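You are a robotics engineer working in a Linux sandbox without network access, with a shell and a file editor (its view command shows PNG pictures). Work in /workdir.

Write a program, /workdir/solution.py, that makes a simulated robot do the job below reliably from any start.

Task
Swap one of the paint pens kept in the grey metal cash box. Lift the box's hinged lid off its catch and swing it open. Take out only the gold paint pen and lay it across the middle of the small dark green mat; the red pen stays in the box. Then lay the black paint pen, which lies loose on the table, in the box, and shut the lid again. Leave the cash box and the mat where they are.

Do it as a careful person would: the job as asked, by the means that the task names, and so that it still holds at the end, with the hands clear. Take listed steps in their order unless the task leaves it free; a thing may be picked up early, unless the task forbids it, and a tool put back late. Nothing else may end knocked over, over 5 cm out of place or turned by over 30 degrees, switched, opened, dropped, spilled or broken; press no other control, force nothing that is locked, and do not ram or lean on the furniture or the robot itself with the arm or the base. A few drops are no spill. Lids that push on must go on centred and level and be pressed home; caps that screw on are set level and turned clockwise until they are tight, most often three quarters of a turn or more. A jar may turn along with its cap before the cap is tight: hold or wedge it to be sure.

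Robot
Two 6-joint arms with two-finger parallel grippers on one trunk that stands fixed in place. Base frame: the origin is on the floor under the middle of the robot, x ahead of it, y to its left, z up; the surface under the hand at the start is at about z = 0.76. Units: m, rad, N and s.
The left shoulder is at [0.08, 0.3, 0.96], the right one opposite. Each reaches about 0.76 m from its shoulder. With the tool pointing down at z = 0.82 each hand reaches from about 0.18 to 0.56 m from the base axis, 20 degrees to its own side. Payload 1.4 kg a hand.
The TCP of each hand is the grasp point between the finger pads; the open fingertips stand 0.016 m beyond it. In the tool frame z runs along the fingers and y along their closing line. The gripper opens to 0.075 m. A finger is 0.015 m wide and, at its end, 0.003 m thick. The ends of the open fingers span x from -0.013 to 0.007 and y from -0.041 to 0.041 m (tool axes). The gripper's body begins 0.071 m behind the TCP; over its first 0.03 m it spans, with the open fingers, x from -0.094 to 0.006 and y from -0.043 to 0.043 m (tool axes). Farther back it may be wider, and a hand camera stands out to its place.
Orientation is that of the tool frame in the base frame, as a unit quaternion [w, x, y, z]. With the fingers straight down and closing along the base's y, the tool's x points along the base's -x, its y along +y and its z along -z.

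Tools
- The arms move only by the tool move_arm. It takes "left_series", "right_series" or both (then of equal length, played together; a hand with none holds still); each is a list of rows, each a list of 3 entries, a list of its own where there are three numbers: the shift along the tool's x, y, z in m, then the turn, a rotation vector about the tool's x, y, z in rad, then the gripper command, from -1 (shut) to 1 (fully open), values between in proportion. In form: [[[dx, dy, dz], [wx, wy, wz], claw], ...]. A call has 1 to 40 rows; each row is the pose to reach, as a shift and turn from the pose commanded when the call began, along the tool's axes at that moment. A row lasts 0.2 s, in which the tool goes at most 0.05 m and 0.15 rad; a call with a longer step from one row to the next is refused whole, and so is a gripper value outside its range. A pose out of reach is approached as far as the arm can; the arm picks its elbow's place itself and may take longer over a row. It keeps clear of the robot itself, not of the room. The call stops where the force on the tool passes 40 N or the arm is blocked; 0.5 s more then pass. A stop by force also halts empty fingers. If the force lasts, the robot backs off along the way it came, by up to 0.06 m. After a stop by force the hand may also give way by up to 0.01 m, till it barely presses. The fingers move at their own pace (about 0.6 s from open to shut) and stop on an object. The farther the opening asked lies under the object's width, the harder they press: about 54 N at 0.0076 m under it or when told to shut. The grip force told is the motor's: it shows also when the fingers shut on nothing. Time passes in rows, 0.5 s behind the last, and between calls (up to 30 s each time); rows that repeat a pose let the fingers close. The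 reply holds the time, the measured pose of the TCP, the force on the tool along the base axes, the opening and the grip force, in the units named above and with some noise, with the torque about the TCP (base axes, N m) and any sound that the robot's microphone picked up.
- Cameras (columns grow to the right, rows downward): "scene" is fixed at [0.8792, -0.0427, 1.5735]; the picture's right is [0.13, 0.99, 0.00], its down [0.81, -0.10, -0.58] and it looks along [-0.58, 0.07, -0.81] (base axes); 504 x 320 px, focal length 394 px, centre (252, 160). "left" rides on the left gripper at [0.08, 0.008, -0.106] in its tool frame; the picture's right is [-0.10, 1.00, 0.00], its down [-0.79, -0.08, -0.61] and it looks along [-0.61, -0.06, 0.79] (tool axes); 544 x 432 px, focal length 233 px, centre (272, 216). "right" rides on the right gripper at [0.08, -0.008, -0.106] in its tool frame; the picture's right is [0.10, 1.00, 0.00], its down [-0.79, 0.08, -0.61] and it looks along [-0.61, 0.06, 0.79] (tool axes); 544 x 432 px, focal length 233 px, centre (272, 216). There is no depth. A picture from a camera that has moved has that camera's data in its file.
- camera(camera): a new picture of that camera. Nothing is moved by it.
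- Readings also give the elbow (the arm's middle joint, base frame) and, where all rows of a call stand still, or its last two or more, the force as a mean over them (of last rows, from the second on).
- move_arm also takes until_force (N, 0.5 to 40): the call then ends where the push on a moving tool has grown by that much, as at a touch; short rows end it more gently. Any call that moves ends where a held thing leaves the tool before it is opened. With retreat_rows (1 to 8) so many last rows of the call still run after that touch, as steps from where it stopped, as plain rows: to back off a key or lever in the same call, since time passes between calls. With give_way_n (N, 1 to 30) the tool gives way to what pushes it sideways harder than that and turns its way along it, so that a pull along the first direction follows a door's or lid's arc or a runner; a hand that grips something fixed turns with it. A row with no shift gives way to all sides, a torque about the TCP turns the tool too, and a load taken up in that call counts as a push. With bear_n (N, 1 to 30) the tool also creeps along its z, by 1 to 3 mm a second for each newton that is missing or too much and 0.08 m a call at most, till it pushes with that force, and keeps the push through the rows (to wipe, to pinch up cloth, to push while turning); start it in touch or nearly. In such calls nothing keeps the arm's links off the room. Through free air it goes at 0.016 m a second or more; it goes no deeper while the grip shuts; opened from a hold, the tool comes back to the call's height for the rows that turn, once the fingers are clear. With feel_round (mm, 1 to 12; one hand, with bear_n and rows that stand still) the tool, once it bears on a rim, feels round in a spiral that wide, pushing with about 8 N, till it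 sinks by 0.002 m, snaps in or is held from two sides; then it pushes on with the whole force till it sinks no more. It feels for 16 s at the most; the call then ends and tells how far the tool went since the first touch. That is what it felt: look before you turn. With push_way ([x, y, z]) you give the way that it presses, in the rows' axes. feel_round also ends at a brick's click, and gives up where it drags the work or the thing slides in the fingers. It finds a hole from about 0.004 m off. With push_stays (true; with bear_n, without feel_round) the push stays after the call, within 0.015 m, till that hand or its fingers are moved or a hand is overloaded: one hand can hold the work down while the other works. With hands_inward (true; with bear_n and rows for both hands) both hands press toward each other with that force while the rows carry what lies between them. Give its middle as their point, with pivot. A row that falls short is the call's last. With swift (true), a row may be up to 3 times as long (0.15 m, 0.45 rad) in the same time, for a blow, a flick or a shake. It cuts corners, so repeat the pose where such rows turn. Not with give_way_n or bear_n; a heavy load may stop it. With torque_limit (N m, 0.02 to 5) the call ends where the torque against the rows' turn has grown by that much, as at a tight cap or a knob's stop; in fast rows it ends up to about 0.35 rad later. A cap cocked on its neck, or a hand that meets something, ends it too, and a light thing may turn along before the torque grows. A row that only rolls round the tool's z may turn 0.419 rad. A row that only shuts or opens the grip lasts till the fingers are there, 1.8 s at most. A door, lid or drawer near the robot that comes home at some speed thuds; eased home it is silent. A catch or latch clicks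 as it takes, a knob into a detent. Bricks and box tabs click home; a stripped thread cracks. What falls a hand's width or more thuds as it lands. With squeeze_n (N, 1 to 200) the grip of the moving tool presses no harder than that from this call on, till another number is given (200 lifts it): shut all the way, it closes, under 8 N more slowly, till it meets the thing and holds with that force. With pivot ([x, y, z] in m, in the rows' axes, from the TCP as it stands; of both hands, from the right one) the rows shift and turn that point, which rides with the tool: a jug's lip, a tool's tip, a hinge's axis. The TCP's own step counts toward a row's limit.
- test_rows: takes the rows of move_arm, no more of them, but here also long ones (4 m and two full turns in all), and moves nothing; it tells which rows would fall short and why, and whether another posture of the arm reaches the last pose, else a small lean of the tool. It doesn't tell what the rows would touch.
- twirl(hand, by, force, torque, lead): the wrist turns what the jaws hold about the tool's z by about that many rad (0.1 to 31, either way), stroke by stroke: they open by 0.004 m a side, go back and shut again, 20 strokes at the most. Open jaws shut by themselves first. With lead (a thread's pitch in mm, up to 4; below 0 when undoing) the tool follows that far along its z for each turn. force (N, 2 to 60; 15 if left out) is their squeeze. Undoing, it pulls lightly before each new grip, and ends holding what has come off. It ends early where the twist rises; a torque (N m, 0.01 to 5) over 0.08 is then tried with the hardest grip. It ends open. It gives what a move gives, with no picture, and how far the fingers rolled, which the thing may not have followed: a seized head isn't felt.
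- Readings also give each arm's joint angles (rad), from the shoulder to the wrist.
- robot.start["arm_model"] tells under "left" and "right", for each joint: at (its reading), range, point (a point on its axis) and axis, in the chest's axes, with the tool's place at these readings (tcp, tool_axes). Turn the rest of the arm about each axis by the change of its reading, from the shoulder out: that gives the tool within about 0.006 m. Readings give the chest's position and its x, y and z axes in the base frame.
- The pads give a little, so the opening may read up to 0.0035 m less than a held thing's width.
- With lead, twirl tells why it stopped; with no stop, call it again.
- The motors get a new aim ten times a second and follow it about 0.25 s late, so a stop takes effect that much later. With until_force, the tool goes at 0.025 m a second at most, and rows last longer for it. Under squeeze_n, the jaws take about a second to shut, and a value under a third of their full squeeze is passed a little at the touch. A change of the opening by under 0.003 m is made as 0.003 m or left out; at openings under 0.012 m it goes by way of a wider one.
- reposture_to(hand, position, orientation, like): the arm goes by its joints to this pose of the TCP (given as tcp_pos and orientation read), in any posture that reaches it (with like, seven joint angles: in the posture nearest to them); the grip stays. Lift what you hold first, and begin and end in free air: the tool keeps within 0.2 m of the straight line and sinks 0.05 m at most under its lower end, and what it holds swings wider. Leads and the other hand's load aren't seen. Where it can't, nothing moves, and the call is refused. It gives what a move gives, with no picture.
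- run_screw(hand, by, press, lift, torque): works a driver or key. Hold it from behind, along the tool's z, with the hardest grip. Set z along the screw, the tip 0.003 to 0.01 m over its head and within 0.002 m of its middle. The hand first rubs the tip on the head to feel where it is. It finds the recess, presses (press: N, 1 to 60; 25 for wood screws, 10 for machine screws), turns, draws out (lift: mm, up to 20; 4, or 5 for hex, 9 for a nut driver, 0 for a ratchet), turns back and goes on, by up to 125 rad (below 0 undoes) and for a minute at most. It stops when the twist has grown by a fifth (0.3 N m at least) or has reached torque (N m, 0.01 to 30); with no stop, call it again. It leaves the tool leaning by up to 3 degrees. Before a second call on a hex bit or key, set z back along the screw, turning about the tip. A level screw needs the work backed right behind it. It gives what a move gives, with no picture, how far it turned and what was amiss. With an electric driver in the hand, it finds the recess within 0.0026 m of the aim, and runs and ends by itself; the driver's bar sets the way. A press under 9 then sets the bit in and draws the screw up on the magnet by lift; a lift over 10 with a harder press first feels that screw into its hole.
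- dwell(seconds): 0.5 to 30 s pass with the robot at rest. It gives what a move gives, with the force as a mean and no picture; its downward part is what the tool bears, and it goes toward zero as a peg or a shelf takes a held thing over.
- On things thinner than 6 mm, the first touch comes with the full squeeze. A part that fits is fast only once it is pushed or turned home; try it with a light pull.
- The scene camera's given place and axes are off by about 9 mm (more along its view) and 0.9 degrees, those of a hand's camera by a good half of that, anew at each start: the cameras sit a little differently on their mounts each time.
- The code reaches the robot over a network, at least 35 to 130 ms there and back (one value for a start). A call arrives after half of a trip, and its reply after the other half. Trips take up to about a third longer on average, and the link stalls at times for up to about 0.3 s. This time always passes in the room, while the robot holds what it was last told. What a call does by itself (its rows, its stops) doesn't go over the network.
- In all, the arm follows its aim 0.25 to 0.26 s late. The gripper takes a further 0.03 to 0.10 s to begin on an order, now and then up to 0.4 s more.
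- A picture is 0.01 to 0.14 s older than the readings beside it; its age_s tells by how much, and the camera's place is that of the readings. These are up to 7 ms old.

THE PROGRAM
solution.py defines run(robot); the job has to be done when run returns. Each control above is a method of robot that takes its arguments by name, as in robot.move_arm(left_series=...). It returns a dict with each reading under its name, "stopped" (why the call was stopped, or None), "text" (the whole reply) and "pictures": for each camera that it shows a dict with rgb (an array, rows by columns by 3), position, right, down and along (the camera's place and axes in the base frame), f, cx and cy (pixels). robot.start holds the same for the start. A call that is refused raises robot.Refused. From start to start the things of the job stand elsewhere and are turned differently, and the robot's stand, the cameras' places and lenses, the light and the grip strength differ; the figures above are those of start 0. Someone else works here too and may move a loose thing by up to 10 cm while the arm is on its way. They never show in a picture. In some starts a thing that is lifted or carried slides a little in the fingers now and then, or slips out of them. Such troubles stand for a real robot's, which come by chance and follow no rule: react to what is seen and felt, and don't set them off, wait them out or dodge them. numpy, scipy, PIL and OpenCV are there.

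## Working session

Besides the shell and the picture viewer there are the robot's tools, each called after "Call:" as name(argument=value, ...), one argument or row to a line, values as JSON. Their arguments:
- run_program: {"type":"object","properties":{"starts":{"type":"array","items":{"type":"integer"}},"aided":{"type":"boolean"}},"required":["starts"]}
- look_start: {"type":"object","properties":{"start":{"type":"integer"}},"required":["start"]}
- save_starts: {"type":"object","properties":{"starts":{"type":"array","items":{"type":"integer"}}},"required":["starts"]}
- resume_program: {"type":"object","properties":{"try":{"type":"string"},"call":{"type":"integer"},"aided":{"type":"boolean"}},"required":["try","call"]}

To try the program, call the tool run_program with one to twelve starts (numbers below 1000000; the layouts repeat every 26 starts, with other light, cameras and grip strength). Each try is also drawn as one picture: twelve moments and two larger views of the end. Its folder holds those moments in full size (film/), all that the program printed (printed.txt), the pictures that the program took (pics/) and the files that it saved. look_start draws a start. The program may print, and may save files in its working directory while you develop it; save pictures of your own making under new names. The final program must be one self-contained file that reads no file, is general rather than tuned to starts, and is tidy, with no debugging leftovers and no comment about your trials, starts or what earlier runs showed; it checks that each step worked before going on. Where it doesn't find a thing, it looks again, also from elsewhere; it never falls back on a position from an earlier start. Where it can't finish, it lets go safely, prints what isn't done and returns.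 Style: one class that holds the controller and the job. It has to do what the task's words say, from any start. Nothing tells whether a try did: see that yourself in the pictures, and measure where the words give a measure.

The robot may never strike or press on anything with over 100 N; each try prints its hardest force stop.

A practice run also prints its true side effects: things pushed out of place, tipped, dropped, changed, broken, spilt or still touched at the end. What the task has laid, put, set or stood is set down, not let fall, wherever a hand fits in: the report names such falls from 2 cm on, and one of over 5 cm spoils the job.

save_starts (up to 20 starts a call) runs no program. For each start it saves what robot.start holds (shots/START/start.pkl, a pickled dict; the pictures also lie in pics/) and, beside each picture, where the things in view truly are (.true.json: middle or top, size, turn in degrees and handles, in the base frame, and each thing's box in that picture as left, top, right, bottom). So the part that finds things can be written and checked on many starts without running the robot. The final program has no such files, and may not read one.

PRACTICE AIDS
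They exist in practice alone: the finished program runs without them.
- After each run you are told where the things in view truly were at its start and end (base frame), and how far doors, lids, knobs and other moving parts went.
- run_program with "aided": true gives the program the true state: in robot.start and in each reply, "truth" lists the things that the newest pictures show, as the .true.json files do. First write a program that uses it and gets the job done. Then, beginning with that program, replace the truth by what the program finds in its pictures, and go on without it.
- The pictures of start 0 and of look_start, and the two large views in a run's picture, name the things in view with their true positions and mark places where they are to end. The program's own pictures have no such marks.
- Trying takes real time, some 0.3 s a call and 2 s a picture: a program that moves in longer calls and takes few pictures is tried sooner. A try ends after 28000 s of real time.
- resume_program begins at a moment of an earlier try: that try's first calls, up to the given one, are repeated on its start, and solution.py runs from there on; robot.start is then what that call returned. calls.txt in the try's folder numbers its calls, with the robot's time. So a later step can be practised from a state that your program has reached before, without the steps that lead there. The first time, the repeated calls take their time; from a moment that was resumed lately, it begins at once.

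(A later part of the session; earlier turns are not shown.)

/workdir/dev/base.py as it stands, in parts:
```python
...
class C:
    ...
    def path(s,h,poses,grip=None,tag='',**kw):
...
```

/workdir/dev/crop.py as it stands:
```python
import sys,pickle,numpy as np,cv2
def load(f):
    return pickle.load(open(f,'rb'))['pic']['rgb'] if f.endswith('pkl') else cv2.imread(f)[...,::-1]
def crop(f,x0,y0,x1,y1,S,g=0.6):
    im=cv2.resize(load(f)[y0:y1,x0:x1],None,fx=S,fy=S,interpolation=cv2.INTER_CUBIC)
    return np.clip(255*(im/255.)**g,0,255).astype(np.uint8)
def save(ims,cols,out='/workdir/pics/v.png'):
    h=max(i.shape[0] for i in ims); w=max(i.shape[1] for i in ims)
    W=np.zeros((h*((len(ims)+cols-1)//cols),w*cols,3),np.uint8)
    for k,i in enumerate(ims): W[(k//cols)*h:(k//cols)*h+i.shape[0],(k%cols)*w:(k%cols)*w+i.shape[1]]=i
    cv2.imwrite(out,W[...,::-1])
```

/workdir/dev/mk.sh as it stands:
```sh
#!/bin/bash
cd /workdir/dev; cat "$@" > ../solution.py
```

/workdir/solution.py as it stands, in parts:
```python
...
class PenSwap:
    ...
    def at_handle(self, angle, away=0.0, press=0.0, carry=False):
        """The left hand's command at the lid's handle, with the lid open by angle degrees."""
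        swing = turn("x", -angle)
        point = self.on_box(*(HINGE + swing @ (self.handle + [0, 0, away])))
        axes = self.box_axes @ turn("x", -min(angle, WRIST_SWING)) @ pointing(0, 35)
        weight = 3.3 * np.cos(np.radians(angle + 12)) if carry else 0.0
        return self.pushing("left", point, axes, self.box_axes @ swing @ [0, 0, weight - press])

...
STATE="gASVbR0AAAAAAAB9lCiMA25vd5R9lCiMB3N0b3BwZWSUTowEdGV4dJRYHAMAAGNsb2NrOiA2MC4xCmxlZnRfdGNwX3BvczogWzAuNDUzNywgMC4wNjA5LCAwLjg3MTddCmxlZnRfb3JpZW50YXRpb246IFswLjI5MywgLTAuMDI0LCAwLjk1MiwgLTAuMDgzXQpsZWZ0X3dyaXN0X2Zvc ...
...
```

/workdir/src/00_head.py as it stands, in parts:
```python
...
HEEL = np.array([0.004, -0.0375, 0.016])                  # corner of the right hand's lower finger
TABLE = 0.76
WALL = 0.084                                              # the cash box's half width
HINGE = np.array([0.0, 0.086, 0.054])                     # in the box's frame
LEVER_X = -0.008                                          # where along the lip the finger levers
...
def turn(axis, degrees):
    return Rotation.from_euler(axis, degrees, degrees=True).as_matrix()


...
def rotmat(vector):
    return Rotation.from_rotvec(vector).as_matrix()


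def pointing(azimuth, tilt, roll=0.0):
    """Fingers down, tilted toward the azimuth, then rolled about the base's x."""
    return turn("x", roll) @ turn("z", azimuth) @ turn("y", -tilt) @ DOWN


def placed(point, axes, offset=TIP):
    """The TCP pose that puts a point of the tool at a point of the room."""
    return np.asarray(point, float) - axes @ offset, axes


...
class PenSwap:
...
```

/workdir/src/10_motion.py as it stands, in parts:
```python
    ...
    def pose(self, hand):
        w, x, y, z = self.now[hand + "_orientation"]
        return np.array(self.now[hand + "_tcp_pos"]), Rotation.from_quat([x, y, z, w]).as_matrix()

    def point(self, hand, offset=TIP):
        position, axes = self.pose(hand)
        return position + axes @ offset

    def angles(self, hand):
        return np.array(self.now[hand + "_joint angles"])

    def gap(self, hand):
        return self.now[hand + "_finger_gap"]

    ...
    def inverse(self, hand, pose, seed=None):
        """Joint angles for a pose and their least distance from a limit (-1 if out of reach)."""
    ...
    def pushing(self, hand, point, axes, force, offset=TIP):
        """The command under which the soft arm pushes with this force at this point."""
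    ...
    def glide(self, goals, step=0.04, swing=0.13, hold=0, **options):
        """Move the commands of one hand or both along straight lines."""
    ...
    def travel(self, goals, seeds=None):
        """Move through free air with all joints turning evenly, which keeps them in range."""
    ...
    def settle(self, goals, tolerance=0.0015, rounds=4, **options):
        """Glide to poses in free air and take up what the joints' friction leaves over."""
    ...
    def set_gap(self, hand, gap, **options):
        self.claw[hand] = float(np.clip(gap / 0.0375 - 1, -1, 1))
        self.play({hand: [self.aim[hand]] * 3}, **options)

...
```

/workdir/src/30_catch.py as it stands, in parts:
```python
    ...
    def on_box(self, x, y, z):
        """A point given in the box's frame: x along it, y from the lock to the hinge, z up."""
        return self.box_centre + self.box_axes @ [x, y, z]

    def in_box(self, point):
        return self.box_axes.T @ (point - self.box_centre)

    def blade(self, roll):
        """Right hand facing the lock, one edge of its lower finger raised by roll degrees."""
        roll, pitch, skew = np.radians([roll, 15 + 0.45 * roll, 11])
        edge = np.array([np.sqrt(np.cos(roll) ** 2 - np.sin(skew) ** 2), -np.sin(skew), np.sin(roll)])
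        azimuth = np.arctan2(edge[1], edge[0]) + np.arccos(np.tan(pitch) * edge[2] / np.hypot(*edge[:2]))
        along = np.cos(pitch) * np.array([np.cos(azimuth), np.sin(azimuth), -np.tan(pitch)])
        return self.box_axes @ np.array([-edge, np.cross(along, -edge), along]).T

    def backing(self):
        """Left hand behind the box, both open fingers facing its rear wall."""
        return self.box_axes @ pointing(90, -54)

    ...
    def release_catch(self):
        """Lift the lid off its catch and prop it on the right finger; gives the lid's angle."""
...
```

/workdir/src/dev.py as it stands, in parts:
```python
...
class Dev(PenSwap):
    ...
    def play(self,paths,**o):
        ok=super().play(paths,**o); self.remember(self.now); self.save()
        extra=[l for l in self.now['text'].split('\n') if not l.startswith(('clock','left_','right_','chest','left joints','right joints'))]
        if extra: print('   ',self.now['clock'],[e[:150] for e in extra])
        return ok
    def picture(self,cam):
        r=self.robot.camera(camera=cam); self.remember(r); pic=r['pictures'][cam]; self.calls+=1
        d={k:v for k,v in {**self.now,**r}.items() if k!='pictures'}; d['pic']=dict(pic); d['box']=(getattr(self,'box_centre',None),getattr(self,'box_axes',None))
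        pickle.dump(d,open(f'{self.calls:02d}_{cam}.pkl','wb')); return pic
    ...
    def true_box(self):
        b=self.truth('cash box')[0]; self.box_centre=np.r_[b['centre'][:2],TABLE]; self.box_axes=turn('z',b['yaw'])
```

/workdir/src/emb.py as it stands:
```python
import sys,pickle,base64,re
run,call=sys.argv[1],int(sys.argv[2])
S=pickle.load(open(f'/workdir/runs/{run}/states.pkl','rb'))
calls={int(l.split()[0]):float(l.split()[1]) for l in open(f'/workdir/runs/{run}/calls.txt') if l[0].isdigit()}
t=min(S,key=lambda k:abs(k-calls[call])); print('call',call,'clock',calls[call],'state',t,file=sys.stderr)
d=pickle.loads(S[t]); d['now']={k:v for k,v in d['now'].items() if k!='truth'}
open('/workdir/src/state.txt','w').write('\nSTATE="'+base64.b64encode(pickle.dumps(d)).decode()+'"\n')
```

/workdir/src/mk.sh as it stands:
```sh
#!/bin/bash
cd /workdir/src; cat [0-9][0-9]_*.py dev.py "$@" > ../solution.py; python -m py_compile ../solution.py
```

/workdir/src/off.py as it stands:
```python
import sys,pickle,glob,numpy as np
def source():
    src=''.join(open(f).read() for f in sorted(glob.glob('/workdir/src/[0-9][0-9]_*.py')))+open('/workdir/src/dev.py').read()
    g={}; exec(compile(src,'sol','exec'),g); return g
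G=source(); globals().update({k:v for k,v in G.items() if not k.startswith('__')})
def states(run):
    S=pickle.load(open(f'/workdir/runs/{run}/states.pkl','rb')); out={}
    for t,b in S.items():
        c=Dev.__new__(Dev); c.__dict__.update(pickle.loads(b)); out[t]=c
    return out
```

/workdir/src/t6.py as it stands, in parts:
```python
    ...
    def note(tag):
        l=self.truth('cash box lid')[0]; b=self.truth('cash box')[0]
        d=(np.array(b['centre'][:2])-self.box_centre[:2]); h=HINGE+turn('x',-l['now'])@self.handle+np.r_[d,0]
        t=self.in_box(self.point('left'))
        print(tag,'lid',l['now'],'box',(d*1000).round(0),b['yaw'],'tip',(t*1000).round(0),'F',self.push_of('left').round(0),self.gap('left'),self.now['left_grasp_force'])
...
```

```bash
cd /workdir/src; cp 40_lid.py old_40_lid_handle.txt; cat > /tmp/a.py <<'E'
import sys; sys.path.insert(0,'/workdir/src')
from off import *
S=states('037_start10'); c=S[51.8]
print(c.angles('right'),c.angles('left'), c.pose('right')[1])
def lid(angle,x,r,h): return c.on_box(*(HINGE+turn('x',-angle)@[x,-r,h]))
for bx in [(0.47,0.05),(0.47,0.15),(0.52,0.15),(0.57,0.05),(0.57,0.15)]:
    c.box_centre=np.r_[bx,TABLE]
    for daz,dp in((0,17),(20,17),(20,27),(30,17)):
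        q=c.angles('right'); out=[]
        for a in (10,20,30,45,60,75,90):
            s=min(1,(a-10)/30)
            R=turn('z',-daz*(a-10)/80)@turn('x',dp*s)@c.blade(5)
            q,m=c.inverse('right',placed(lid(a,LEVER_X-0.04*(a-10)/80,0.148,0.024*s),R,HEEL),q); out.append(round(m,2))
        print(bx,daz,dp,[float(o) for o in out],q.round(2))
    for az,tilt in((-45,60),(-60,70),(-30,50)):
        q=np.array([0,0.5,0,1.6,1,1.57,0]); out=[]
        for a in (112,96,70):
            q,m=c.inverse('left',placed(lid(a,-0.06,0.14,0.026),pointing(az,tilt)),q); out.append(round(m,2))
        print('  L',az,tilt,[float(o) for o in out],q.round(2))
E
python /tmp/a.py
```

```text
[ 0.281  0.703  0.     1.922 -0.464  0.579  0.97 ] [-0.03   0.876  0.     1.702  0.609  0.63   1.529] [[-0.9788 -0.0199  0.2041]
 [ 0.1876  0.3149  0.9304]
 [-0.0828  0.9489 -0.3045]]
(0.47, 0.05) 0 17 [0.55, 0.51, 0.51, 0.47, 0.53, 0.53, 0.53] [ 0.63  0.7   0.    1.79 -0.91  0.84  1.53]
(0.47, 0.05) 20 17 [0.55, 0.56, 0.58, 0.4, 0.46, 0.5, 0.52] [ 0.74  0.57  0.    2.03 -1.02  1.3   1.54]
(0.47, 0.05) 20 27 [0.55, 0.53, 0.26, -1.0, 0.08, 0.15, 0.19] [ 0.74  0.7   0.    2.05 -1.35  1.3   1.62]
(0.47, 0.05) 30 17 [0.55, 0.58, 0.54, 0.37, 0.42, 0.47, 0.49] [ 0.82  0.54  0.    2.09 -1.04  1.55  1.54]
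  L -45 60 [0.6, 0.63, 0.67] [ 0.34 -0.17  0.    2.39 -0.08  1.19 -0.23]
  L -60 70 [0.45, 0.55, 0.61] [ 0.19 -0.09  0.    2.45 -0.28  0.78 -0.38]
  L -30 50 [0.68, 0.74, 0.83] [ 0.48 -0.13  0.    2.23  0.17  1.54 -0.03]
(0.47, 0.15) 0 17 [0.73, 0.71, 0.65, 0.53, 0.53, 0.52, 0.52] [ 0.79  0.91  0.    1.39 -0.72  1.    1.54]
(0.47, 0.15) 20 17 [0.73, 0.76, 0.63, 0.52, 0.52, 0.52, 0.52] [ 0.89  0.79  0.    1.63 -0.83  1.45  1.54]
(0.47, 0.15) 20 27 [0.73, 0.67, 0.38, 0.18, 0.26, 0.34, 0.4] [ 0.89  0.89  0.    1.66 -1.14  1.46  1.6 ]
(0.47, 0.15) 30 17 [0.73, 0.75, 0.61, 0.49, 0.52, 0.52, 0.51] [ 0.96  0.76  0.    1.68 -0.86  1.69  1.54]
  L -45 60 [0.6, 0.67, 0.66] [-0.04 -0.23  0.    2.4   0.11  0.88 -0.49]
  L -60 70 [0.31, 0.34, 0.45] [-0.18 -0.07  0.    2.35  0.11  0.49 -0.76]
  L -30 50 [0.75, 0.75, 0.74] [ 0.12 -0.25  0.    2.31  0.25  1.27 -0.27]
(0.52, 0.15) 0 17 [0.69, 0.66, 0.66, 0.53, 0.53, 0.53, 0.52] [ 0.73  1.06  0.    1.1  -0.57  0.94  1.54]
(0.52, 0.15) 20 17 [0.69, 0.71, 0.64, 0.52, 0.52, 0.52, 0.52] [ 0.82  0.9   0.    1.42 -0.73  1.38  1.54]
(0.52, 0.15) 20 27 [0.69, 0.69, 0.51, 0.3, 0.38, 0.42, 0.45] [ 0.82  0.99  0.    1.45 -1.03  1.38  1.61]
(0.52, 0.15) 30 17 [0.69, 0.73, 0.63, 0.52, 0.52, 0.52, 0.52] [ 0.88  0.86  0.    1.49 -0.77  1.61  1.54]
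  L -45 60 [0.63, 0.7, 0.83] [-0.03 -0.03  0.    2.22  0.07  0.89 -0.49]
  L -60 70 [0.33, 0.36, 0.47] [-0.15  0.11  0.    2.18  0.07  0.51 -0.72]
  L -30 50 [0.91, 0.92, 0.91] [ 0.1  -0.05  0.    2.14  0.22  1.25 -0.28]
(0.57, 0.05) 0 17 [0.51, 0.46, 0.45, 0.49, 0.53, 0.53, 0.53] [ 0.53  0.98  0.    1.25 -0.65  0.74  1.53]
(0.57, 0.05) 20 17 [0.51, 0.5, 0.54, 0.53, 0.53, 0.52, 0.52] [ 0.61  0.8   0.    1.6  -0.82  1.16  1.54]
(0.57, 0.05) 20 27 [0.51, 0.48, 0.5, 0.25, 0.32, 0.37, 0.4] [ 0.6   0.9   0.    1.63 -1.14  1.17  1.65]
(0.57, 0.05) 30 17 [0.51, 0.53, 0.59, 0.53, 0.52, 0.52, 0.52] [ 0.66  0.75  0.    1.7  -0.87  1.4   1.54]
  L -45 60 [0.86, 0.94, 1.04] [ 0.25  0.19  0.    2.02 -0.04  1.11 -0.29]
  L -60 70 [0.48, 0.56, 0.7] [ 0.14  0.27  0.    2.04 -0.21  0.73 -0.41]
  L -30 50 [1.05, 1.11, 1.19] [ 0.36  0.21  0.    1.87  0.2   1.44 -0.11]
(0.57, 0.15) 0 17 [0.66, 0.62, 0.62, 0.53, 0.53, 0.53, 0.53] [ 0.67  1.3   0.    0.61 -0.33  0.88  1.53]
(0.57, 0.15) 20 17 [0.66, 0.67, 0.65, 0.53, 0.52, 0.52, 0.52] [ 0.75  1.04  0.    1.15 -0.6   1.31  1.54]
(0.57, 0.15) 20 27 [0.66, 0.65, 0.51, 0.35, 0.38, 0.41, 0.44] [ 0.75  1.11  0.    1.19 -0.9   1.32  1.62]
(0.57, 0.15) 30 17 [0.66, 0.69, 0.64, 0.52, 0.52, 0.52, 0.52] [ 0.81  0.98  0.    1.25 -0.65  1.54  1.54]
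  L -45 60 [0.66, 0.73, 0.86] [-0.03  0.16  0.    2.03  0.08  0.89 -0.49]
  L -60 70 [0.34, 0.38, 0.48] [-0.13  0.28  0.    1.97  0.08  0.52 -0.69]
  L -30 50 [1.01, 1.08, 1.11] [ 0.09  0.14  0.    1.95  0.23  1.24 -0.29]
```

```bash
cd /workdir/src; cat > 40_lid.py <<'E'
    # ------------------------------------------------------------------ the lid

    def on_lid(self, angle, x, radius, height):
        """A point of the lid, by its distance from the hinge and its height over the rim."""
        return self.on_box(*(HINGE + turn("x", -angle) @ [x, -radius, height]))

    def under_lid(self, angle):
        """The right hand's pose with its lower finger bearing the lid from inside."""
        share = np.clip((angle - PROPPED) / 30, 0, 1)
        axes = rotmat(self.box_axes @ np.radians([19 * share, 0, 0])) @ self.blade(5)
        return placed(self.on_lid(angle, LEVER_X, 0.152 - 0.006 * share, LID_DEPTH * share ** 2),
                      axes, HEEL)

    def behind_lid(self, angle, away=0.0):
        """The left hand's pose with its shut fingers on the outside of the raised lid."""
        return placed(self.on_lid(angle, -0.02, 0.14, LID_DEPTH + 0.004 + away),
                      self.box_axes @ pointing(-45, 60))

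    def sweep(self, hand, pose_at, start, end, pace=3.0):
        angles = np.linspace(start, end, int(abs(end - start) / pace) + 2)[1:]
        self.play({hand: [pose_at(angle) for angle in angles]})
        self.note(f"sweep {hand} {end}")

    def open_lid(self):
        """Push the propped lid over its balance point and ease it onto its stop."""
        self.claw["left"] = -0.9
        self.glide({"left": placed(self.on_box(0, WALL + 0.10, 0.13), self.backing())})
        self.travel({"left": self.behind_lid(97)}, {"left": [0.1, 0, 0, 2.2, 0, 1, -0.3]})
        for a,b in ((PROPPED,25),(25,40),(40,55),(55,70),(70,89)): self.sweep("right", self.under_lid, a, b)
        self.sweep("left", self.behind_lid, 97, 116, 2.0)

    def shut_lid(self):
        """Tip the lid over onto the right finger and lower it to its catch."""
        self.sweep("left", self.behind_lid, 116, 66, 2.0)
        for a,b in ((62,45),(45,25),(25,PROPPED)): self.sweep("right", self.under_lid, a, b)
        for y, z in ((0.008, 0.064), (-0.002, 0.055), (-0.004, 0.045), (-0.04, 0.045)):
            self.glide({"right": placed(self.on_box(LEVER_X, -WALL + y, z), self.blade(0), HEEL)}, step=0.005)
            self.note("out")

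E
sed -i 's/^WRIST_SWING.*/LID_DEPTH = 0.024                                         # from the lid'"'"'s rim to its ceiling\nPROPPED = 11                                              # degrees that the lid is open on the finger/' 00_head.py
cat > t7.py <<'E'
def run(robot):
    self=c=Dev(robot,STATE); c.quiet=False; c.picture('scene')
    c.open_lid()
    c.glide({'right':c.under_lid(62)}); c.note('ready')
    c.shut_lid()
E
python emb.py 037_start10 51; ./mk.sh state.txt t7.py
```

```text
call 51 clock 51.8 state 51.8
```

Call:
resume_program(
  try="037_start10",
  call=51,
  aided=true,
)

```text
start 10: the program ran to its end; ended at 88 s after 18 calls; force stops 0; side effects: cash box lid is still touched; cash box is still touched; picture: runs/040_start10/film.png
truly, at the start (base frame, m): cash box lid middle [0.47, 0.048, 0.836], turned to -0.0 degrees (shut 0.0, open 105.0); small craft mat middle [0.414, -0.207, 0.761], turned -32.0 degrees; paint pen middle [0.336, -0.13, 0.766], turned -90.0 degrees; paint pen cap middle [0.283, -0.131, 0.766], turned -90.0 degrees; tape backing middle [0.574, -0.186, 0.76], its own corners [[0.61, -0.166, 0.76], [0.536, -0.17, 0.76], [0.538, -0.206, 0.76], [0.613, -0.202, 0.76]], 100% lying open; tape backing middle [0.627, -0.293, 0.76], its own corners [[0.63, -0.266, 0.76], [0.603, -0.28, 0.76], [0.624, -0.319, 0.76], [0.651, -0.305, 0.76]], 100% lying open; 50 dollar hang tag middle [0.402, 0.537, 0.76], turned -177.0 degrees; 35 dollar hang tag middle [0.345, 0.537, 0.76], turned 180.0 degrees; cash box middle [0.47, 0.05, 0.786], turned 0.0 degrees; packed bath pouf middle [0.646, 0.467, 0.815], turned -86.0 degrees; fern gift bow middle [0.653, 0.441, 0.986], turned -88.0 degrees; fern gift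 bag middle [0.686, 0.451, 0.861]; bottle cap middle [0.694, 0.484, 0.914], turned -83.0 degrees; shower gel bottle middle [0.694, 0.484, 0.837], turned -83.0 degrees; cellophane sleeve middle [0.724, -0.212, 0.76], its own corners [[0.84, -0.197, 0.76], [0.672, -0.108, 0.76], [0.608, -0.227, 0.76], [0.776, -0.316, 0.76]], 100% lying open; tape roll middle [0.661, -0.08, 0.769], turned -90.0 degrees
truly, at the end (base frame, m): cash box lid middle [0.47, 0.009, 0.839], turned to 1.3 degrees (shut 0.0, open 105.0); paint pen middle [0.436, -0.008, 0.77], turned -89.0 degrees; small craft mat middle [0.414, -0.207, 0.761], turned -32.0 degrees; paint pen middle [0.336, -0.13, 0.766], turned -90.0 degrees; cash box top [0.47, 0.011, 0.764], turned 2.0 degrees; cash box middle [0.47, 0.011, 0.786], turned 2.0 degrees; paint pen cap middle [0.433, 0.009, 0.77], turned -88.0 degrees; paint pen middle [0.485, 0.011, 0.77], turned -88.0 degrees; paint pen cap middle [0.383, -0.01, 0.77], turned -89.0 degrees; tape backing middle [0.574, -0.186, 0.76], its own corners [[0.61, -0.166, 0.76], [0.536, -0.17, 0.76], [0.538, -0.206, 0.76], [0.613, -0.202, 0.76]], 100% lying open; paint pen cap middle [0.283, -0.131, 0.766], turned -90.0 degrees; tape roll middle [0.661, -0.08, 0.769], turned -90.0 degrees; 50 dollar price card middle [0.71, -0.034, 0.762], its own corners [[0.694, 0.015, 0.762], [0.676, -0.072, 0.761], [0.726, -0.082, 0.76], [0.744, 0.005, 0.761]], 100% lying open; leaflet middle [0.726, -0.196, 0.761], its own corners [[0.816, -0.177, 0.76], [0.678, -0.118, 0.76], [0.637, -0.215, 0.76], [0.774, -0.274, 0.76]], 100% lying open; leaflet middle [0.728, -0.2, 0.762], its own corners [[0.819, -0.189, 0.761], [0.687, -0.118, 0.761], [0.637, -0.211, 0.761], [0.769, -0.282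, 0.761]], 100% lying open; cellophane sleeve middle [0.724, -0.212, 0.76], its own corners [[0.84, -0.197, 0.76], [0.672, -0.108, 0.76], [0.608, -0.227, 0.76], [0.776, -0.316, 0.76]], 100% lying open
truly, parts that move: cash box lid turns from 0 (shut) to 105 (open) degrees: -0 at the start, -0 to 105 on the way, 1.3 at the end
59.6 sweep right 25 R [ -7.5 -52.3 113.5] [0.2 1.8 2.4] L [-20. 131. 188.] [ 1. -0. -1.] lid 21.4 box [-1. -1.] -1.0 0
61.3 sweep right 40 R [ -8.6 -16.7 157.1] [0.  1.9 1.8] L [-20. 131. 188.] [ 1. -0. -1.] lid 37.5 box [-1. -1.] -1.0 0
63.1 sweep right 55 R [ -8.5  16.1 172.5] [0.2 2.3 1. ] L [-20. 131. 188.] [ 1. -0. -1.] lid 49.6 box [-1. -1.] -1.0 0
65.1 sweep right 70 R [ -8.4  54.1 190.3] [0.3 1.8 0.9] L [-20. 131. 188.] [ 1. -0. -1.] lid 67.5 box [-1. -1.] -1.0 0
67.0 sweep right 89 R [ -8.4 105.5 204.8] [ 0.3  1.2 -0. ] L [-20. 132. 188.] [ 1. -0. -0.] lid 95.3 box [-1. -1.] -1.0 0
69.6 sweep left 116 R [ -8.4 105.6 204.9] [0.3 1.1 0. ] L [-20. 173. 170.] [-0. -0.  1.] lid 105.0 box [-1. -1.] -1.0 0
70.6 ready R [ -6.6  39.7 185.3] [-0.4 -0.8  1.5] L [-20. 173. 170.] [ 0. -0.  0.] lid 105.0 box [-1. -1.] -1.0 0
76.3 sweep left 66 R [ -6.4  38.5 185.2] [-0.3 -0.3  1.7] L [-25.  58. 190.] [ 2. -2. -2.] lid 61.3 box [-1. -1.] -1.0 0
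78.1 sweep right 45 R [ -7.8   0.5 168.4] [-0.3 -0.8  2.8] L [-25.  57. 191.] [ 2. -2. -2.] lid 44.4 box [-1. -1.] -1.0 0
80.1 sweep right 25 R [-11.5 -44.7 105.7] [-0.3 -2.2  2.3] L [-25.  57. 191.] [ 2. -2. -2.] lid 18.9 box [-1. -1.] -1.0 0
81.6 sweep right 11 R [-17.  -63.5  67.9] [ 0.  -1.4  1.6] L [-25.  57. 191.] [ 2. -2. -2.] lid 6.3 box [-1. -2.] -2.0 0
83.2 out R [-14.1 -74.2  56.6] [ 0.6 -1.6  3.2] L [-24.  57. 191.] [ 2. -2. -2.] lid 1.7 box [-1. -2.] -1.0 0
84.3 out R [-12.8 -80.   56.5] [ 0.5 -2.7  1.6] L [-24.  57. 191.] [ 2. -2. -2.] lid 1.5 box [-1. -7.] -1.0 0
85.5 out R [-13.  -80.4  56. ] [ 1.1 -2.2 -0.3] L [-24.  57. 191.] [ 2. -2. -2.] lid 1.4 box [-1. -7.] -1.0 0
87.7 out R [  -9.2 -113.4   56.4] [-0.3 -4.1 -2.2] L [-24.  57. 192.] [ 2. -2. -2.] lid 1.3 box [  0. -39.] 2.0 0
```

```bash
cd /workdir/src; python - <<'E'
s=open('40_lid.py').read()
i=s.index('    def shut_lid')
s=s[:i]+'''    def at_handle(self, angle, away=0.0, lift=0.0):
        """The left hand's command at the lid's handle, pulling the lid up with lift newtons."""
        swing = self.box_axes @ turn("x", -angle)
        return self.pushing("left", self.on_lid(angle, 0, HINGE[1], 0.031 + away),
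                            swing @ pointing(0, 35), swing @ [0, 0, lift])

    def lower_lid(self):
        """Tip the lid over onto the right finger and let it down on that; gives its angle."""
        self.sweep("left", self.behind_lid, 116, 68, 2.0)
        self.sweep("right", self.under_lid, 64, 22)
        tip, axes = self.in_box(self.point("right", HEEL)), self.box_axes.T @ self.pose("right")[1]
        rim = tip - axes[:, 2] * (tip[1] + 0.077) / axes[1, 2]
        return np.degrees(np.arcsin((rim[2] - HINGE[2]) / 0.17))

    def shut_lid(self):
        """Take the lowered lid by its handle, set it on its catch and press it home."""
        angle = self.lower_lid()
        print("angle", angle)
        self.claw["left"] = 0.2
        self.travel({"left": self.at_handle(angle, 0.06)})
        self.settle({"left": self.at_handle(angle, 0.025)}, 0.002)
        self.note("above")
        self.glide({"left": self.at_handle(angle, -0.003, -2.0)}, step=0.01, hold=1)
        self.note("down")
        self.set_gap("left", 0.005)
        self.note(f"grip {self.gap('left')} {self.now['left_grasp_force']}")
        self.sweep("left", lambda a: self.at_handle(a, lift=5.0), angle, angle + 4, 2.0)
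        position, axes = self.pose("right")
        self.glide({"right": (position + self.box_axes @ [0, -0.085, 0.004], axes)}, step=0.02)
        self.note("out")
        self.sweep("left", lambda a: self.at_handle(a, lift=2.0), angle + 4, 0, 2.0)
        self.glide({"left": self.at_handle(0, lift=-10.0)}, step=0.01, hold=1)
        self.note("pressed")
        self.glide({"left": self.at_handle(0)})
        self.set_gap("left", 0.04)
        self.glide({"left": self.at_handle(0, 0.07)})
        self.note("shut")

'''
s=s.replace('''        for a,b in ((PROPPED,25),(25,40),(40,55),(55,70),(70,89)): self.sweep("right", self.under_lid, a, b)
''','''        self.sweep("right", self.under_lid, PROPPED, 89)
''')
open('40_lid.py','w').write(s)
E
cat > t7.py <<'E'
def run(robot):
    self=c=Dev(robot); c.true_box(); c.quiet=True; c.picture('scene')
    c.release_catch(); c.quiet=False; c.note('released')
    c.open_lid(); c.picture('scene')
    c.glide({'right':c.under_lid(64)}); c.note('ready')
    c.shut_lid()
E
./mk.sh t7.py
```

```text
(no output)
```

Call:
run_program(
  starts=[10,8],
  aided=true,
)

```text
start 10: the program ran to its end; ended at 70 s after 48 calls; force stops 0; side effects: none; picture: runs/041_start10/film.png
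truly, at the start (base frame, m): cash box lid middle [0.47, 0.048, 0.836], turned to -0.0 degrees (shut 0.0, open 105.0); small craft mat middle [0.414, -0.207, 0.761], turned -32.0 degrees; paint pen middle [0.336, -0.13, 0.766], turned -90.0 degrees; paint pen cap middle [0.283, -0.131, 0.766], turned -90.0 degrees; tape backing middle [0.574, -0.186, 0.76], its own corners [[0.61, -0.166, 0.76], [0.536, -0.17, 0.76], [0.538, -0.206, 0.76], [0.613, -0.202, 0.76]], 100% lying open; tape backing middle [0.627, -0.293, 0.76], its own corners [[0.63, -0.266, 0.76], [0.603, -0.28, 0.76], [0.624, -0.319, 0.76], [0.651, -0.305, 0.76]], 100% lying open; 50 dollar hang tag middle [0.402, 0.537, 0.76], turned -177.0 degrees; 35 dollar hang tag middle [0.345, 0.537, 0.76], turned 180.0 degrees; cash box middle [0.47, 0.05, 0.786], turned 0.0 degrees; packed bath pouf middle [0.646, 0.467, 0.815], turned -86.0 degrees; fern gift bow middle [0.653, 0.441, 0.986], turned -88.0 degrees; fern gift bag middle [0.686, 0.451, 0.861]; bottle cap middle [0.694, 0.484, 0.914], turned -83.0 degrees; shower gel bottle middle [0.694, 0.484, 0.837], turned -83.0 degrees; cellophane sleeve middle [0.724, -0.212, 0.76], its own corners [[0.84, -0.197, 0.76], [0.672, -0.108, 0.76], [0.608, -0.227, 0.76], [0.776, -0.316, 0.76]], 100% lying open; tape roll middle [0.661, -0.08, 0.769], turned -90.0 degrees
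truly, at the end (base frame, m): cash box lid middle [0.471, 0.051, 0.836], turned to -0.0 degrees (shut 0.0, open 105.0); paint pen middle [0.436, 0.038, 0.77], turned -94.0 degrees; small craft mat middle [0.414, -0.207, 0.761], turned -32.0 degrees; cash box middle [0.472, 0.053, 0.786], turned -4.0 degrees; tape backing middle [0.574, -0.186, 0.76], its own corners [[0.61, -0.166, 0.76], [0.536, -0.17, 0.76], [0.538, -0.206, 0.76], [0.613, -0.202, 0.76]], 100% lying open; tape roll middle [0.661, -0.08, 0.769], turned -90.0 degrees; leaflet middle [0.726, -0.196, 0.761], its own corners [[0.816, -0.177, 0.76], [0.678, -0.118, 0.76], [0.637, -0.215, 0.76], [0.774, -0.274, 0.76]], 100% lying open; leaflet middle [0.728, -0.2, 0.762], its own corners [[0.819, -0.189, 0.761], [0.687, -0.118, 0.761], [0.637, -0.211, 0.761], [0.769, -0.282, 0.761]], 100% lying open; cellophane sleeve middle [0.724, -0.212, 0.76], its own corners [[0.84, -0.197, 0.76], [0.672, -0.108, 0.76], [0.608, -0.227, 0.76], [0.776, -0.316, 0.76]], 100% lying open; curling ribbon coil middle [0.776, 0.007, 0.779]; packed bath pouf middle [0.869, -0.064, 0.814], turned -93.0 degrees; rose gift bow middle [0.867, -0.087, 0.971], turned -89.0 degrees; body mist bottle middle [0.7, 0.409, 0.855], turned -85.0 degrees; peony gift bow middle [0.806, 0.314, 0.987], turned -88.0 degrees; fern gift bow middle [0.653, 0.441, 0.986], turned -88.0 degrees; rose gift bag middle [0.907, -0.065, 0.861]
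truly, parts that move: cash box lid turns from 0 (shut) to 105 (open) degrees: -0 at the start, -0 to 105 on the way, -0 at the end
27.6 released R [-11.  -65.3  81. ] [0.4 1.5 3. ] L [-10.  91.  48.] [-0. -1. -1.] lid 10.4 box [ 1. -1.] -1.0 0
39.7 sweep right 89 R [ -9.1 105.  203.7] [ 0.1  0.8 -0.5] L [-20. 132. 188.] [ 1. -1. -0.] lid 95.6 box [ 1. -1.] -1.0 0
42.3 sweep left 116 R [ -9.2 105.2 203.8] [ 0.2  0.8 -0.8] L [-20. 172. 170.] [ 0. -0.  0.] lid 105.0 box [ 1. -1.] -1.0 0
43.3 ready R [ -5.4  45.2 185.4] [-0.6 -1.2  1.1] L [-20. 172. 170.] [ 0. -0.  0.] lid 105.0 box [ 1. -1.] -1.0 0
48.9 sweep left 68 R [ -5.7  44.8 185.5] [-0.6 -1.   1. ] L [-25.  61. 191.] [ 1. -1. -1.] lid 63.6 box [ 1. -1.] -1.0 0
52.4 sweep right 22 R [-13.  -50.6  95.9] [-0.1 -1.8  2.6] L [-24.  61. 191.] [ 1. -1. -1.] lid 15.5 box [ 0. -2.] -1.0 0
angle 16.29293851066803
55.9 above R [-12.9 -51.   95.9] [-0.  -1.6  2.8] L [  1.  19. 133.] [ 2. -1. -2.] lid 15.6 box [ 0. -2.] -1.0 0
57.5 down R [-12.8 -51.7  94.9] [ 0.  -1.3  3.1] L [ -5.  14. 106.] [ 3. -2. -5.] lid 15.3 box [ 1. -2.] -1.0 0
59.0 grip 0.0077 26.6 R [-13.  -51.9  94.8] [ 0.1 -1.1  3.1] L [ -4.  11. 107.] [ 2. -1. -4.] lid 15.2 box [ 1. -2.] -2.0 0
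60.2 sweep left 20.29293851066803 R [-12.5 -51.8  95.4] [-0.1 -1.3  2.7] L [  0.  17. 110.] [-1.  2.  6.] lid 16.2 box [3. 1.] -3.0 0
61.8 out R [ -11.1 -135.4   93.9] [-1.  -1.4  0.1] L [  1.  16. 111.] [-1.  2.  6.] lid 16.6 box [4. 1.] -3.0 0
    64.6 ['heard: click']
64.6 sweep left 0 R [ -11.2 -135.6   93.9] [-0.9 -1.3  0.1] L [-4.  4. 86.] [ 1. -0.  2.] lid -0.0 box [2. 3.] -4.0 0
67.0 pressed R [ -11.2 -135.6   94. ] [-0.8 -1.3  0.1] L [-6.  5. 84.] [  1.  -0. -11.] lid -0.0 box [2. 3.] -4.0 0
70.4 shut R [ -11.2 -135.7   94.1] [-0.9 -1.2  0.1] L [ -1.   2. 147.] [-1.  0.  2.] lid -0.0 box [2. 3.] -4.0 0

start 8: the program ran to its end; ended at 69 s after 46 calls; force stops 0; side effects: none; picture: runs/041_start8/film.png
truly, at the start (base frame, m): cash box lid middle [0.47, 0.098, 0.836], turned to -0.0 degrees (shut 0.0, open 105.0); small craft mat middle [0.474, -0.069, 0.761], turned -46.0 degrees; paint pen middle [0.336, -0.08, 0.766], turned -90.0 degrees; cash box middle [0.47, 0.1, 0.786], turned 0.0 degrees; tape backing middle [0.627, -0.243, 0.76], its own corners [[0.63, -0.216, 0.76], [0.603, -0.23, 0.76], [0.624, -0.269, 0.76], [0.651, -0.255, 0.76]], 100% lying open; tape backing middle [0.574, -0.136, 0.76], its own corners [[0.61, -0.116, 0.76], [0.536, -0.12, 0.76], [0.538, -0.156, 0.76], [0.613, -0.152, 0.76]], 100% lying open; paint pen cap middle [0.283, -0.081, 0.766], turned -90.0 degrees; ribbon offcut middle [0.64, -0.367, 0.762]; 50 dollar hang tag middle [0.402, 0.587, 0.76], turned -177.0 degrees; 35 dollar hang tag middle [0.345, 0.587, 0.76], turned 180.0 degrees; paper scrap middle [0.633, -0.502, 0.761], its own corners [[0.679, -0.466, 0.76], [0.574, -0.5, 0.76], [0.586, -0.538, 0.76], [0.691, -0.504, 0.76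]], 100% lying open; packed bath pouf middle [0.646, 0.517, 0.815], turned -86.0 degrees; 25 dollar hang tag middle [0.288, 0.587, 0.76], turned 177.0 degrees; fern gift bow middle [0.653, 0.491, 0.986], turned -88.0 degrees; body mist bottle middle [0.7, 0.459, 0.855], turned -85.0 degrees; fern gift bag middle [0.686, 0.501, 0.861]
truly, at the end (base frame, m): cash box lid middle [0.474, 0.103, 0.836], turned to -0.0 degrees (shut 0.0, open 105.0); paint pen middle [0.439, 0.089, 0.77], turned -94.0 degrees; small craft mat middle [0.474, -0.069, 0.761], turned -46.0 degrees; paint pen middle [0.336, -0.08, 0.766], turned -90.0 degrees; cash box middle [0.474, 0.105, 0.786], turned -4.0 degrees; paint pen cap middle [0.386, 0.092, 0.77], turned -94.0 degrees; tape backing middle [0.574, -0.136, 0.76], its own corners [[0.61, -0.116, 0.76], [0.536, -0.12, 0.76], [0.538, -0.156, 0.76], [0.613, -0.152, 0.76]], 100% lying open; paint pen cap middle [0.283, -0.081, 0.766], turned -90.0 degrees; tape roll middle [0.661, -0.03, 0.769], turned -90.0 degrees; 25 dollar price card middle [0.7, 0.027, 0.761], its own corners [[0.693, 0.077, 0.76], [0.66, -0.005, 0.76], [0.707, -0.024, 0.76], [0.741, 0.058, 0.76]], 100% lying open; 35 dollar price card middle [0.705, 0.022, 0.762], its own corners [[0.693, 0.071, 0.761], [0.669, -0.014, 0.761], [0.718, -0.028, 0.76], [0.742, 0.057, 0.761]], 100% lying open; 50 dollar price card middle [0.71, 0.016, 0.762], its own corners [[0.694, 0.065, 0.762], [0.676, -0.022, 0.761], [0.726, -0.032, 0.76], [0.744, 0.055, 0.761]], 100% lying open; tape backing middle [0.627, -0.243, 0.76], its own corners [[0.63, -0.216, 0.76], [0.603, -0.23, 0.76], [0.624, -0.269, 0.76], [0.651, -0.255, 0.76]], 100% lying open; curling ribbon coil middle [0.732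, 0.138, 0.772]; leaflet middle [0.726, -0.146, 0.761], its own corners [[0.816, -0.127, 0.76], [0.678, -0.068, 0.76], [0.637, -0.165, 0.76], [0.774, -0.224, 0.76]], 100% lying open; leaflet middle [0.728, -0.15, 0.762], its own corners [[0.819, -0.139, 0.761], [0.687, -0.068, 0.761], [0.637, -0.161, 0.761], [0.769, -0.232, 0.761]], 100% lying open
truly, parts that move: cash box lid turns from 0 (shut) to 105 (open) degrees: -0 at the start, -0 to 105 on the way, -0 at the end
26.9 released R [ -9.7 -64.1  81. ] [-0.2  1.1  3.3] L [-10.  90.  43.] [-0. -2.  0.] lid 10.9 box [3. 0.] -1.0 0
38.8 sweep right 89 R [ -9.  104.7 205.8] [ 0.3  1.1 -0.7] L [-19. 132. 188.] [ 1. -0. -0.] lid 95.3 box [3. 0.] -1.0 0
41.3 sweep left 116 R [ -9.1 104.8 206. ] [ 0.2  1.  -0.7] L [-18. 173. 171.] [-1.  0.  1.] lid 105.0 box [3. 0.] -1.0 0
42.3 ready R [ -6.6  44.2 188.4] [-0.3 -0.5  0.6] L [-18. 174. 171.] [-0. -0.  0.] lid 105.0 box [3. 0.] -1.0 0
47.9 sweep left 68 R [ -6.9  43.3 188.2] [-0.3 -0.4  0.4] L [-19.  60. 198.] [ 2. -2. -2.] lid 62.5 box [3. 0.] -1.0 0
51.4 sweep right 22 R [-13.3 -52.1  93.4] [ 0.1 -1.2  2.6] L [-19.  60. 198.] [ 2. -1. -2.] lid 15.4 box [ 2. -1.] -1.0 0
angle 15.375089257837345
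54.9 above R [-13.3 -52.2  93.6] [ 0.1 -1.1  2.6] L [ -1.  19. 132.] [ 2. -1. -3.] lid 15.5 box [ 2. -1.] -1.0 0
56.4 down R [-12.5 -54.3  89.4] [-0.2 -1.   4. ] L [ -4.  12. 110.] [ 4. -2. -7.] lid 14.0 box [ 3. -2.] -1.0 0
58.1 grip 0.0078 20.9 R [-12.9 -54.2  89.6] [-0.1 -1.   3.8] L [ -1.   7. 111.] [ 2. -1. -6.] lid 14.0 box [ 5. -1.] -3.0 0
59.3 sweep left 19.375089257837345 R [-12.7 -53.4  93.4] [-0.1 -0.9  2.4] L [  3.  12. 115.] [-0.  2.  5.] lid 15.1 box [7. 1.] -3.0 0
60.8 out R [ -11.8 -138.2   92.8] [-0.3 -0.4 -0.1] L [  3.  12. 115.] [-0.  2.  5.] lid 15.4 box [7. 0.] -3.0 0
    63.4 ['heard: click']
63.4 sweep left 0 R [ -11.9 -138.5   92.5] [-0.3 -0.2 -0.1] L [-2.  1. 92.] [ 2. -0. -1.] lid -0.0 box [4. 5.] -4.0 0
65.8 pressed R [ -12.  -138.6   92.5] [-0.3 -0.1 -0.2] L [-4.  1. 89.] [  2.  -0. -12.] lid -0.0 box [4. 5.] -4.0 0
69.0 shut R [ -12.1 -138.6   92.6] [-0.3 -0.2 -0.2] L [ -1.   1. 148.] [-2.  0.  3.] lid -0.0 box [4. 5.] -4.0 0
```

```bash
cd /workdir; cat dev/lay.py; cat > /tmp/a.py <<'E'
import sys,json,glob; sys.path.insert(0,'/workdir/src')
from off import *
for n in range(26):
    T={}
    for f in glob.glob(f'/workdir/shots/{n}/pics/*.true.json'):
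        for t in json.load(open(f))['things']: T.setdefault(t['name'],t)
    b=T['cash box']['centre']; m=T.get('small craft mat'); 
    print(n,b[:2],m and (m['centre'][:2],m['yaw']), m and (np.array(m['centre'][:2])-b[:2]).round(3))
S=states('037_start10'); c=S[51.8]
for bx in [(0.47,0.05),(0.47,0.1),(0.47,0.15),(0.52,0.1),(0.52,0.15),(0.57,0.05)]:
    print(bx)
    for roll in (0,6,12,18):
        out=[]
        for tilt in (0,5,10,15,20,25,30):
            q,m=c.inverse('right',placed([bx[0]-0.08,bx[1]-0.017,0.764],pointing(0,tilt,roll)),[0.8,1.2,0,1.0,1,1.5,0.8])
            out.append(f'{m:5.2f}/{q[3]:4.2f}')
        print('  ',roll,*out)
print(c.model['right']['range'])
E
python /tmp/a.py
```

```text
import json,glob,numpy as np,pickle
def things(n):
    out=[]
    for f in sorted(glob.glob(f'/workdir/shots/{n}/pics/*.true.json')):
        d=json.load(open(f)); d=d['things'] if isinstance(d,dict) else d
        for t in d:
            if not any(o['name']==t['name'] and o.get('centre')==t.get('centre') for o in out): out.append(t)
    return out
if __name__=='__main__':
  for n in range(40):
    T=things(n)
    b=[t for t in T if t['name']=='cash box'][0]; m=[t for t in T if t['name']=='small craft mat' and 'centre' in t][0]
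    pens=[(t['centre'][:2],t['yaw']) for t in T if t['name']=='paint pen' and 'centre' in t]
    print(n,b['centre'][:2],b['yaw'],'mat',m['centre'][:2],m['yaw'],pens)
0 [0.52, 0.1] ([0.524, -0.116], 78.0) [ 0.004 -0.216]
1 [0.52, 0.05] ([0.491, -0.358], -77.0) [-0.029 -0.408]
2 [0.52, 0.1] ([0.541, -0.217], -78.0) [ 0.021 -0.317]
3 [0.47, 0.1] ([0.392, -0.227], 138.0) [-0.078 -0.327]
4 [0.47, 0.1] ([0.405, -0.153], -41.0) [-0.065 -0.253]
5 [0.52, 0.1] ([0.488, -0.258], 159.0) [-0.032 -0.358]
6 [0.52, 0.1] ([0.502, -0.219], -148.0) [-0.018 -0.319]
7 [0.52, 0.1] ([0.529, -0.119], -67.0) [ 0.009 -0.219]
8 [0.47, 0.1] ([0.474, -0.069], -46.0) [ 0.004 -0.169]
9 [0.47, 0.05] ([0.437, -0.3], -70.0) [-0.033 -0.35 ]
10 [0.47, 0.05] ([0.414, -0.207], -32.0) [-0.056 -0.257]
11 [0.47, 0.1] ([0.465, -0.062], 30.0) [-0.005 -0.162]
12 [0.52, 0.1] ([0.52, -0.315], -142.0) [ 0.    -0.415]
13 [0.47, 0.05] ([0.467, -0.333], -62.0) [-0.003 -0.383]
14 [0.47, 0.1] ([0.484, -0.205], 11.0) [ 0.014 -0.305]
15 [0.47, 0.15] ([0.411, -0.136], 83.0) [-0.059 -0.286]
16 [0.47, 0.1] ([0.363, -0.216], 165.0) [-0.107 -0.316]
17 [0.52, 0.1] ([0.437, -0.218], 64.0) [-0.083 -0.318]
18 [0.52, 0.15] ([0.393, -0.121], -96.0) [-0.127 -0.271]
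19 [0.52, 0.05] ([0.526, -0.148], -37.0) [ 0.006 -0.198]
20 [0.47, 0.15] ([0.457, -0.002], -88.0) [-0.013 -0.152]
21 [0.47, 0.05] ([0.469, -0.181], -27.0) [-0.001 -0.231]
22 [0.52, 0.05] ([0.434, -0.24], -35.0) [-0.086 -0.29 ]
23 [0.47, 0.15] ([0.406, -0.133], -153.0) [-0.064 -0.283]
24 [0.47, 0.15] ([0.416, -0.229], 122.0) [-0.054 -0.379]
25 [0.57, 0.05] ([0.575, -0.329], 12.0) [ 0.005 -0.379]
(0.47, 0.05)
   0  0.45/0.97  0.59/1.13  0.71/1.26  0.83/1.38  0.94/1.49  1.05/1.58  1.14/1.67
   6  0.61/1.14  0.74/1.28  0.86/1.40  0.97/1.51  1.08/1.61  1.19/1.70  1.21/1.79
   12  0.75/1.28  0.87/1.41  0.99/1.53  1.11/1.63  1.22/1.73  1.24/1.81  1.16/1.89
   18  0.88/1.40  1.01/1.53  1.13/1.64  1.25/1.74  1.23/1.83  1.14/1.91  1.07/1.99
(0.47, 0.1)
   0 -1.00/0.24  0.38/0.72  0.54/0.92  0.67/1.07  0.79/1.20  0.90/1.31  1.01/1.41
   6  0.43/0.78  0.59/0.97  0.72/1.13  0.84/1.25  0.95/1.36  1.06/1.46  1.17/1.55
   12  0.62/1.00  0.76/1.16  0.88/1.29  1.00/1.40  1.11/1.50  1.19/1.60  1.17/1.67
   18  0.79/1.17  0.92/1.31  1.04/1.43  1.16/1.54  1.20/1.63  1.18/1.71  1.16/1.79
(0.47, 0.15)
   0 -1.00/0.20 -1.00/0.20 -1.00/0.54  0.37/0.49  0.55/0.76  0.69/0.93  0.81/1.06
   6 -1.00/0.20 -1.00/0.23  0.49/0.67  0.65/0.88  0.78/1.03  0.89/1.15  1.00/1.25
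   12  0.35/0.44  0.58/0.77  0.72/0.96  0.85/1.10  0.97/1.22  1.07/1.32  1.11/1.41
   18  0.63/0.82  0.79/1.01  0.91/1.16  1.03/1.28  1.14/1.38  1.12/1.47  1.10/1.55
(0.52, 0.1)
   0 -1.00/0.20 -1.00/0.20 -1.00/0.34  0.48/0.67  0.66/0.89  0.80/1.06  0.94/1.19
   6 -1.00/0.20 -1.00/0.24  0.53/0.72  0.70/0.94  0.84/1.10  0.97/1.23  1.10/1.35
   12 -1.00/0.24  0.55/0.74  0.72/0.96  0.87/1.13  1.00/1.26  1.13/1.38  1.19/1.48
   18  0.55/0.73  0.74/0.96  0.89/1.14  1.03/1.28  1.16/1.40  1.20/1.51  1.23/1.60
(0.52, 0.15)
   0 -1.00/0.20 -1.00/0.20 -1.00/0.20 -1.00/0.20 -1.00/0.10  0.42/0.45  0.70/0.75
   6 -1.00/0.20 -1.00/0.20 -1.00/0.20 -1.00/0.36  0.59/0.63  0.77/0.85  0.91/1.01
   12 -1.00/0.20 -1.00/0.20 -1.00/0.24  0.67/0.72  0.83/0.92  0.97/1.07  1.05/1.19
   18 -1.00/0.20  0.38/0.41  0.72/0.77  0.88/0.97  1.02/1.12  1.07/1.24  1.11/1.35
(0.57, 0.05)
   0 -1.00/0.20 -1.00/0.20 -1.00/0.37  0.49/0.63  0.69/0.89  0.86/1.08  1.01/1.23
   6 -1.00/0.20 -1.00/0.44  0.47/0.60  0.68/0.88  0.85/1.07  1.00/1.23  1.14/1.36
   12 -1.00/0.43  0.42/0.52  0.66/0.85  0.84/1.06  0.99/1.22  1.14/1.35  1.19/1.47
   18 -1.00/0.24  0.62/0.79  0.81/1.02  0.98/1.19  1.13/1.34  1.18/1.46  1.22/1.57
[[-2.58309, 3.01942], [-1.53589, 2.05949], [0.0, 0.0], [0.03491, 3.05433], [-1.53589, 1.53589], [0.03491, 3.10669], [-2.05949, 2.05949]]
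```

```bash
cd /workdir; cat > /tmp/a.py <<'E'
import sys,pickle; sys.path.insert(0,'/workdir/src'); sys.path.insert(0,'/workdir/dev')
from off import *
from crop import save
ims=[]
for n in range(12):
    s=pickle.load(open(f'shots/{n}/start.pkl','rb'))
    class R: start=s
    c=PenSwap(R); p=s['pictures']['right']; im=np.ascontiguousarray(p['rgb'])
    big=cv2.resize(im[140:300,170:370],None,fx=2,fy=2,interpolation=cv2.INTER_CUBIC); big=np.clip(255*(big/255.)**0.6,0,255).astype(np.uint8)
    P,A=c.pose('right')
    print(n,(A.T@(np.array(p['position'])-P)).round(4),(A.T@p['along']).round(3),p['f'],p['cx'],p['cy'],im.shape)
    for sy in(-1,1):
      for x in (0.0045,-0.0105):
        d=c.point('right',np.array([x,sy*0.0375,0.016]))-p['position']
        u=p['cx']+p['f']*(d@p['right'])/(d@p['along']); v=p['cy']+p['f']*(d@p['down'])/(d@p['along'])
        cv2.circle(big,(int((u-170)*2),int((v-140)*2)),2,(255,0,0),-1)
    ims.append(big)
save(ims,3)
E
python /tmp/a.py
```

```text
0 [ 0.0806 -0.008  -0.1056] [-0.609  0.06   0.791] 232.9 272.0 216.0 (432, 544, 3)
1 [ 0.0789 -0.0075 -0.1059] [-0.609  0.059  0.791] 232.9 272.0 216.0 (432, 544, 3)
2 [ 0.0801 -0.0069 -0.1057] [-0.609  0.057  0.791] 232.9 272.0 216.0 (432, 544, 3)
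3 [ 0.0806 -0.0075 -0.1058] [-0.609  0.06   0.791] 232.9 272.0 216.0 (432, 544, 3)
4 [ 0.0786 -0.0078 -0.1058] [-0.611  0.061  0.79 ] 232.9 272.0 216.0 (432, 544, 3)
5 [ 0.0796 -0.0071 -0.1045] [-0.608  0.06   0.792] 232.9 272.0 216.0 (432, 544, 3)
6 [ 0.0788 -0.0077 -0.1058] [-0.61   0.058  0.791] 232.9 272.0 216.0 (432, 544, 3)
7 [ 0.08   -0.0087 -0.1057] [-0.611  0.058  0.789] 232.9 272.0 216.0 (432, 544, 3)
8 [ 0.0792 -0.0069 -0.1057] [-0.608  0.061  0.791] 232.9 272.0 216.0 (432, 544, 3)
9 [ 0.0801 -0.0084 -0.1061] [-0.61   0.06   0.791] 232.9 272.0 216.0 (432, 544, 3)
10 [ 0.08   -0.0083 -0.1057] [-0.609  0.059  0.791] 232.9 272.0 216.0 (432, 544, 3)
11 [ 0.0797 -0.0085 -0.1059] [-0.61   0.058  0.79 ] 232.9 272.0 216.0 (432, 544, 3)
```

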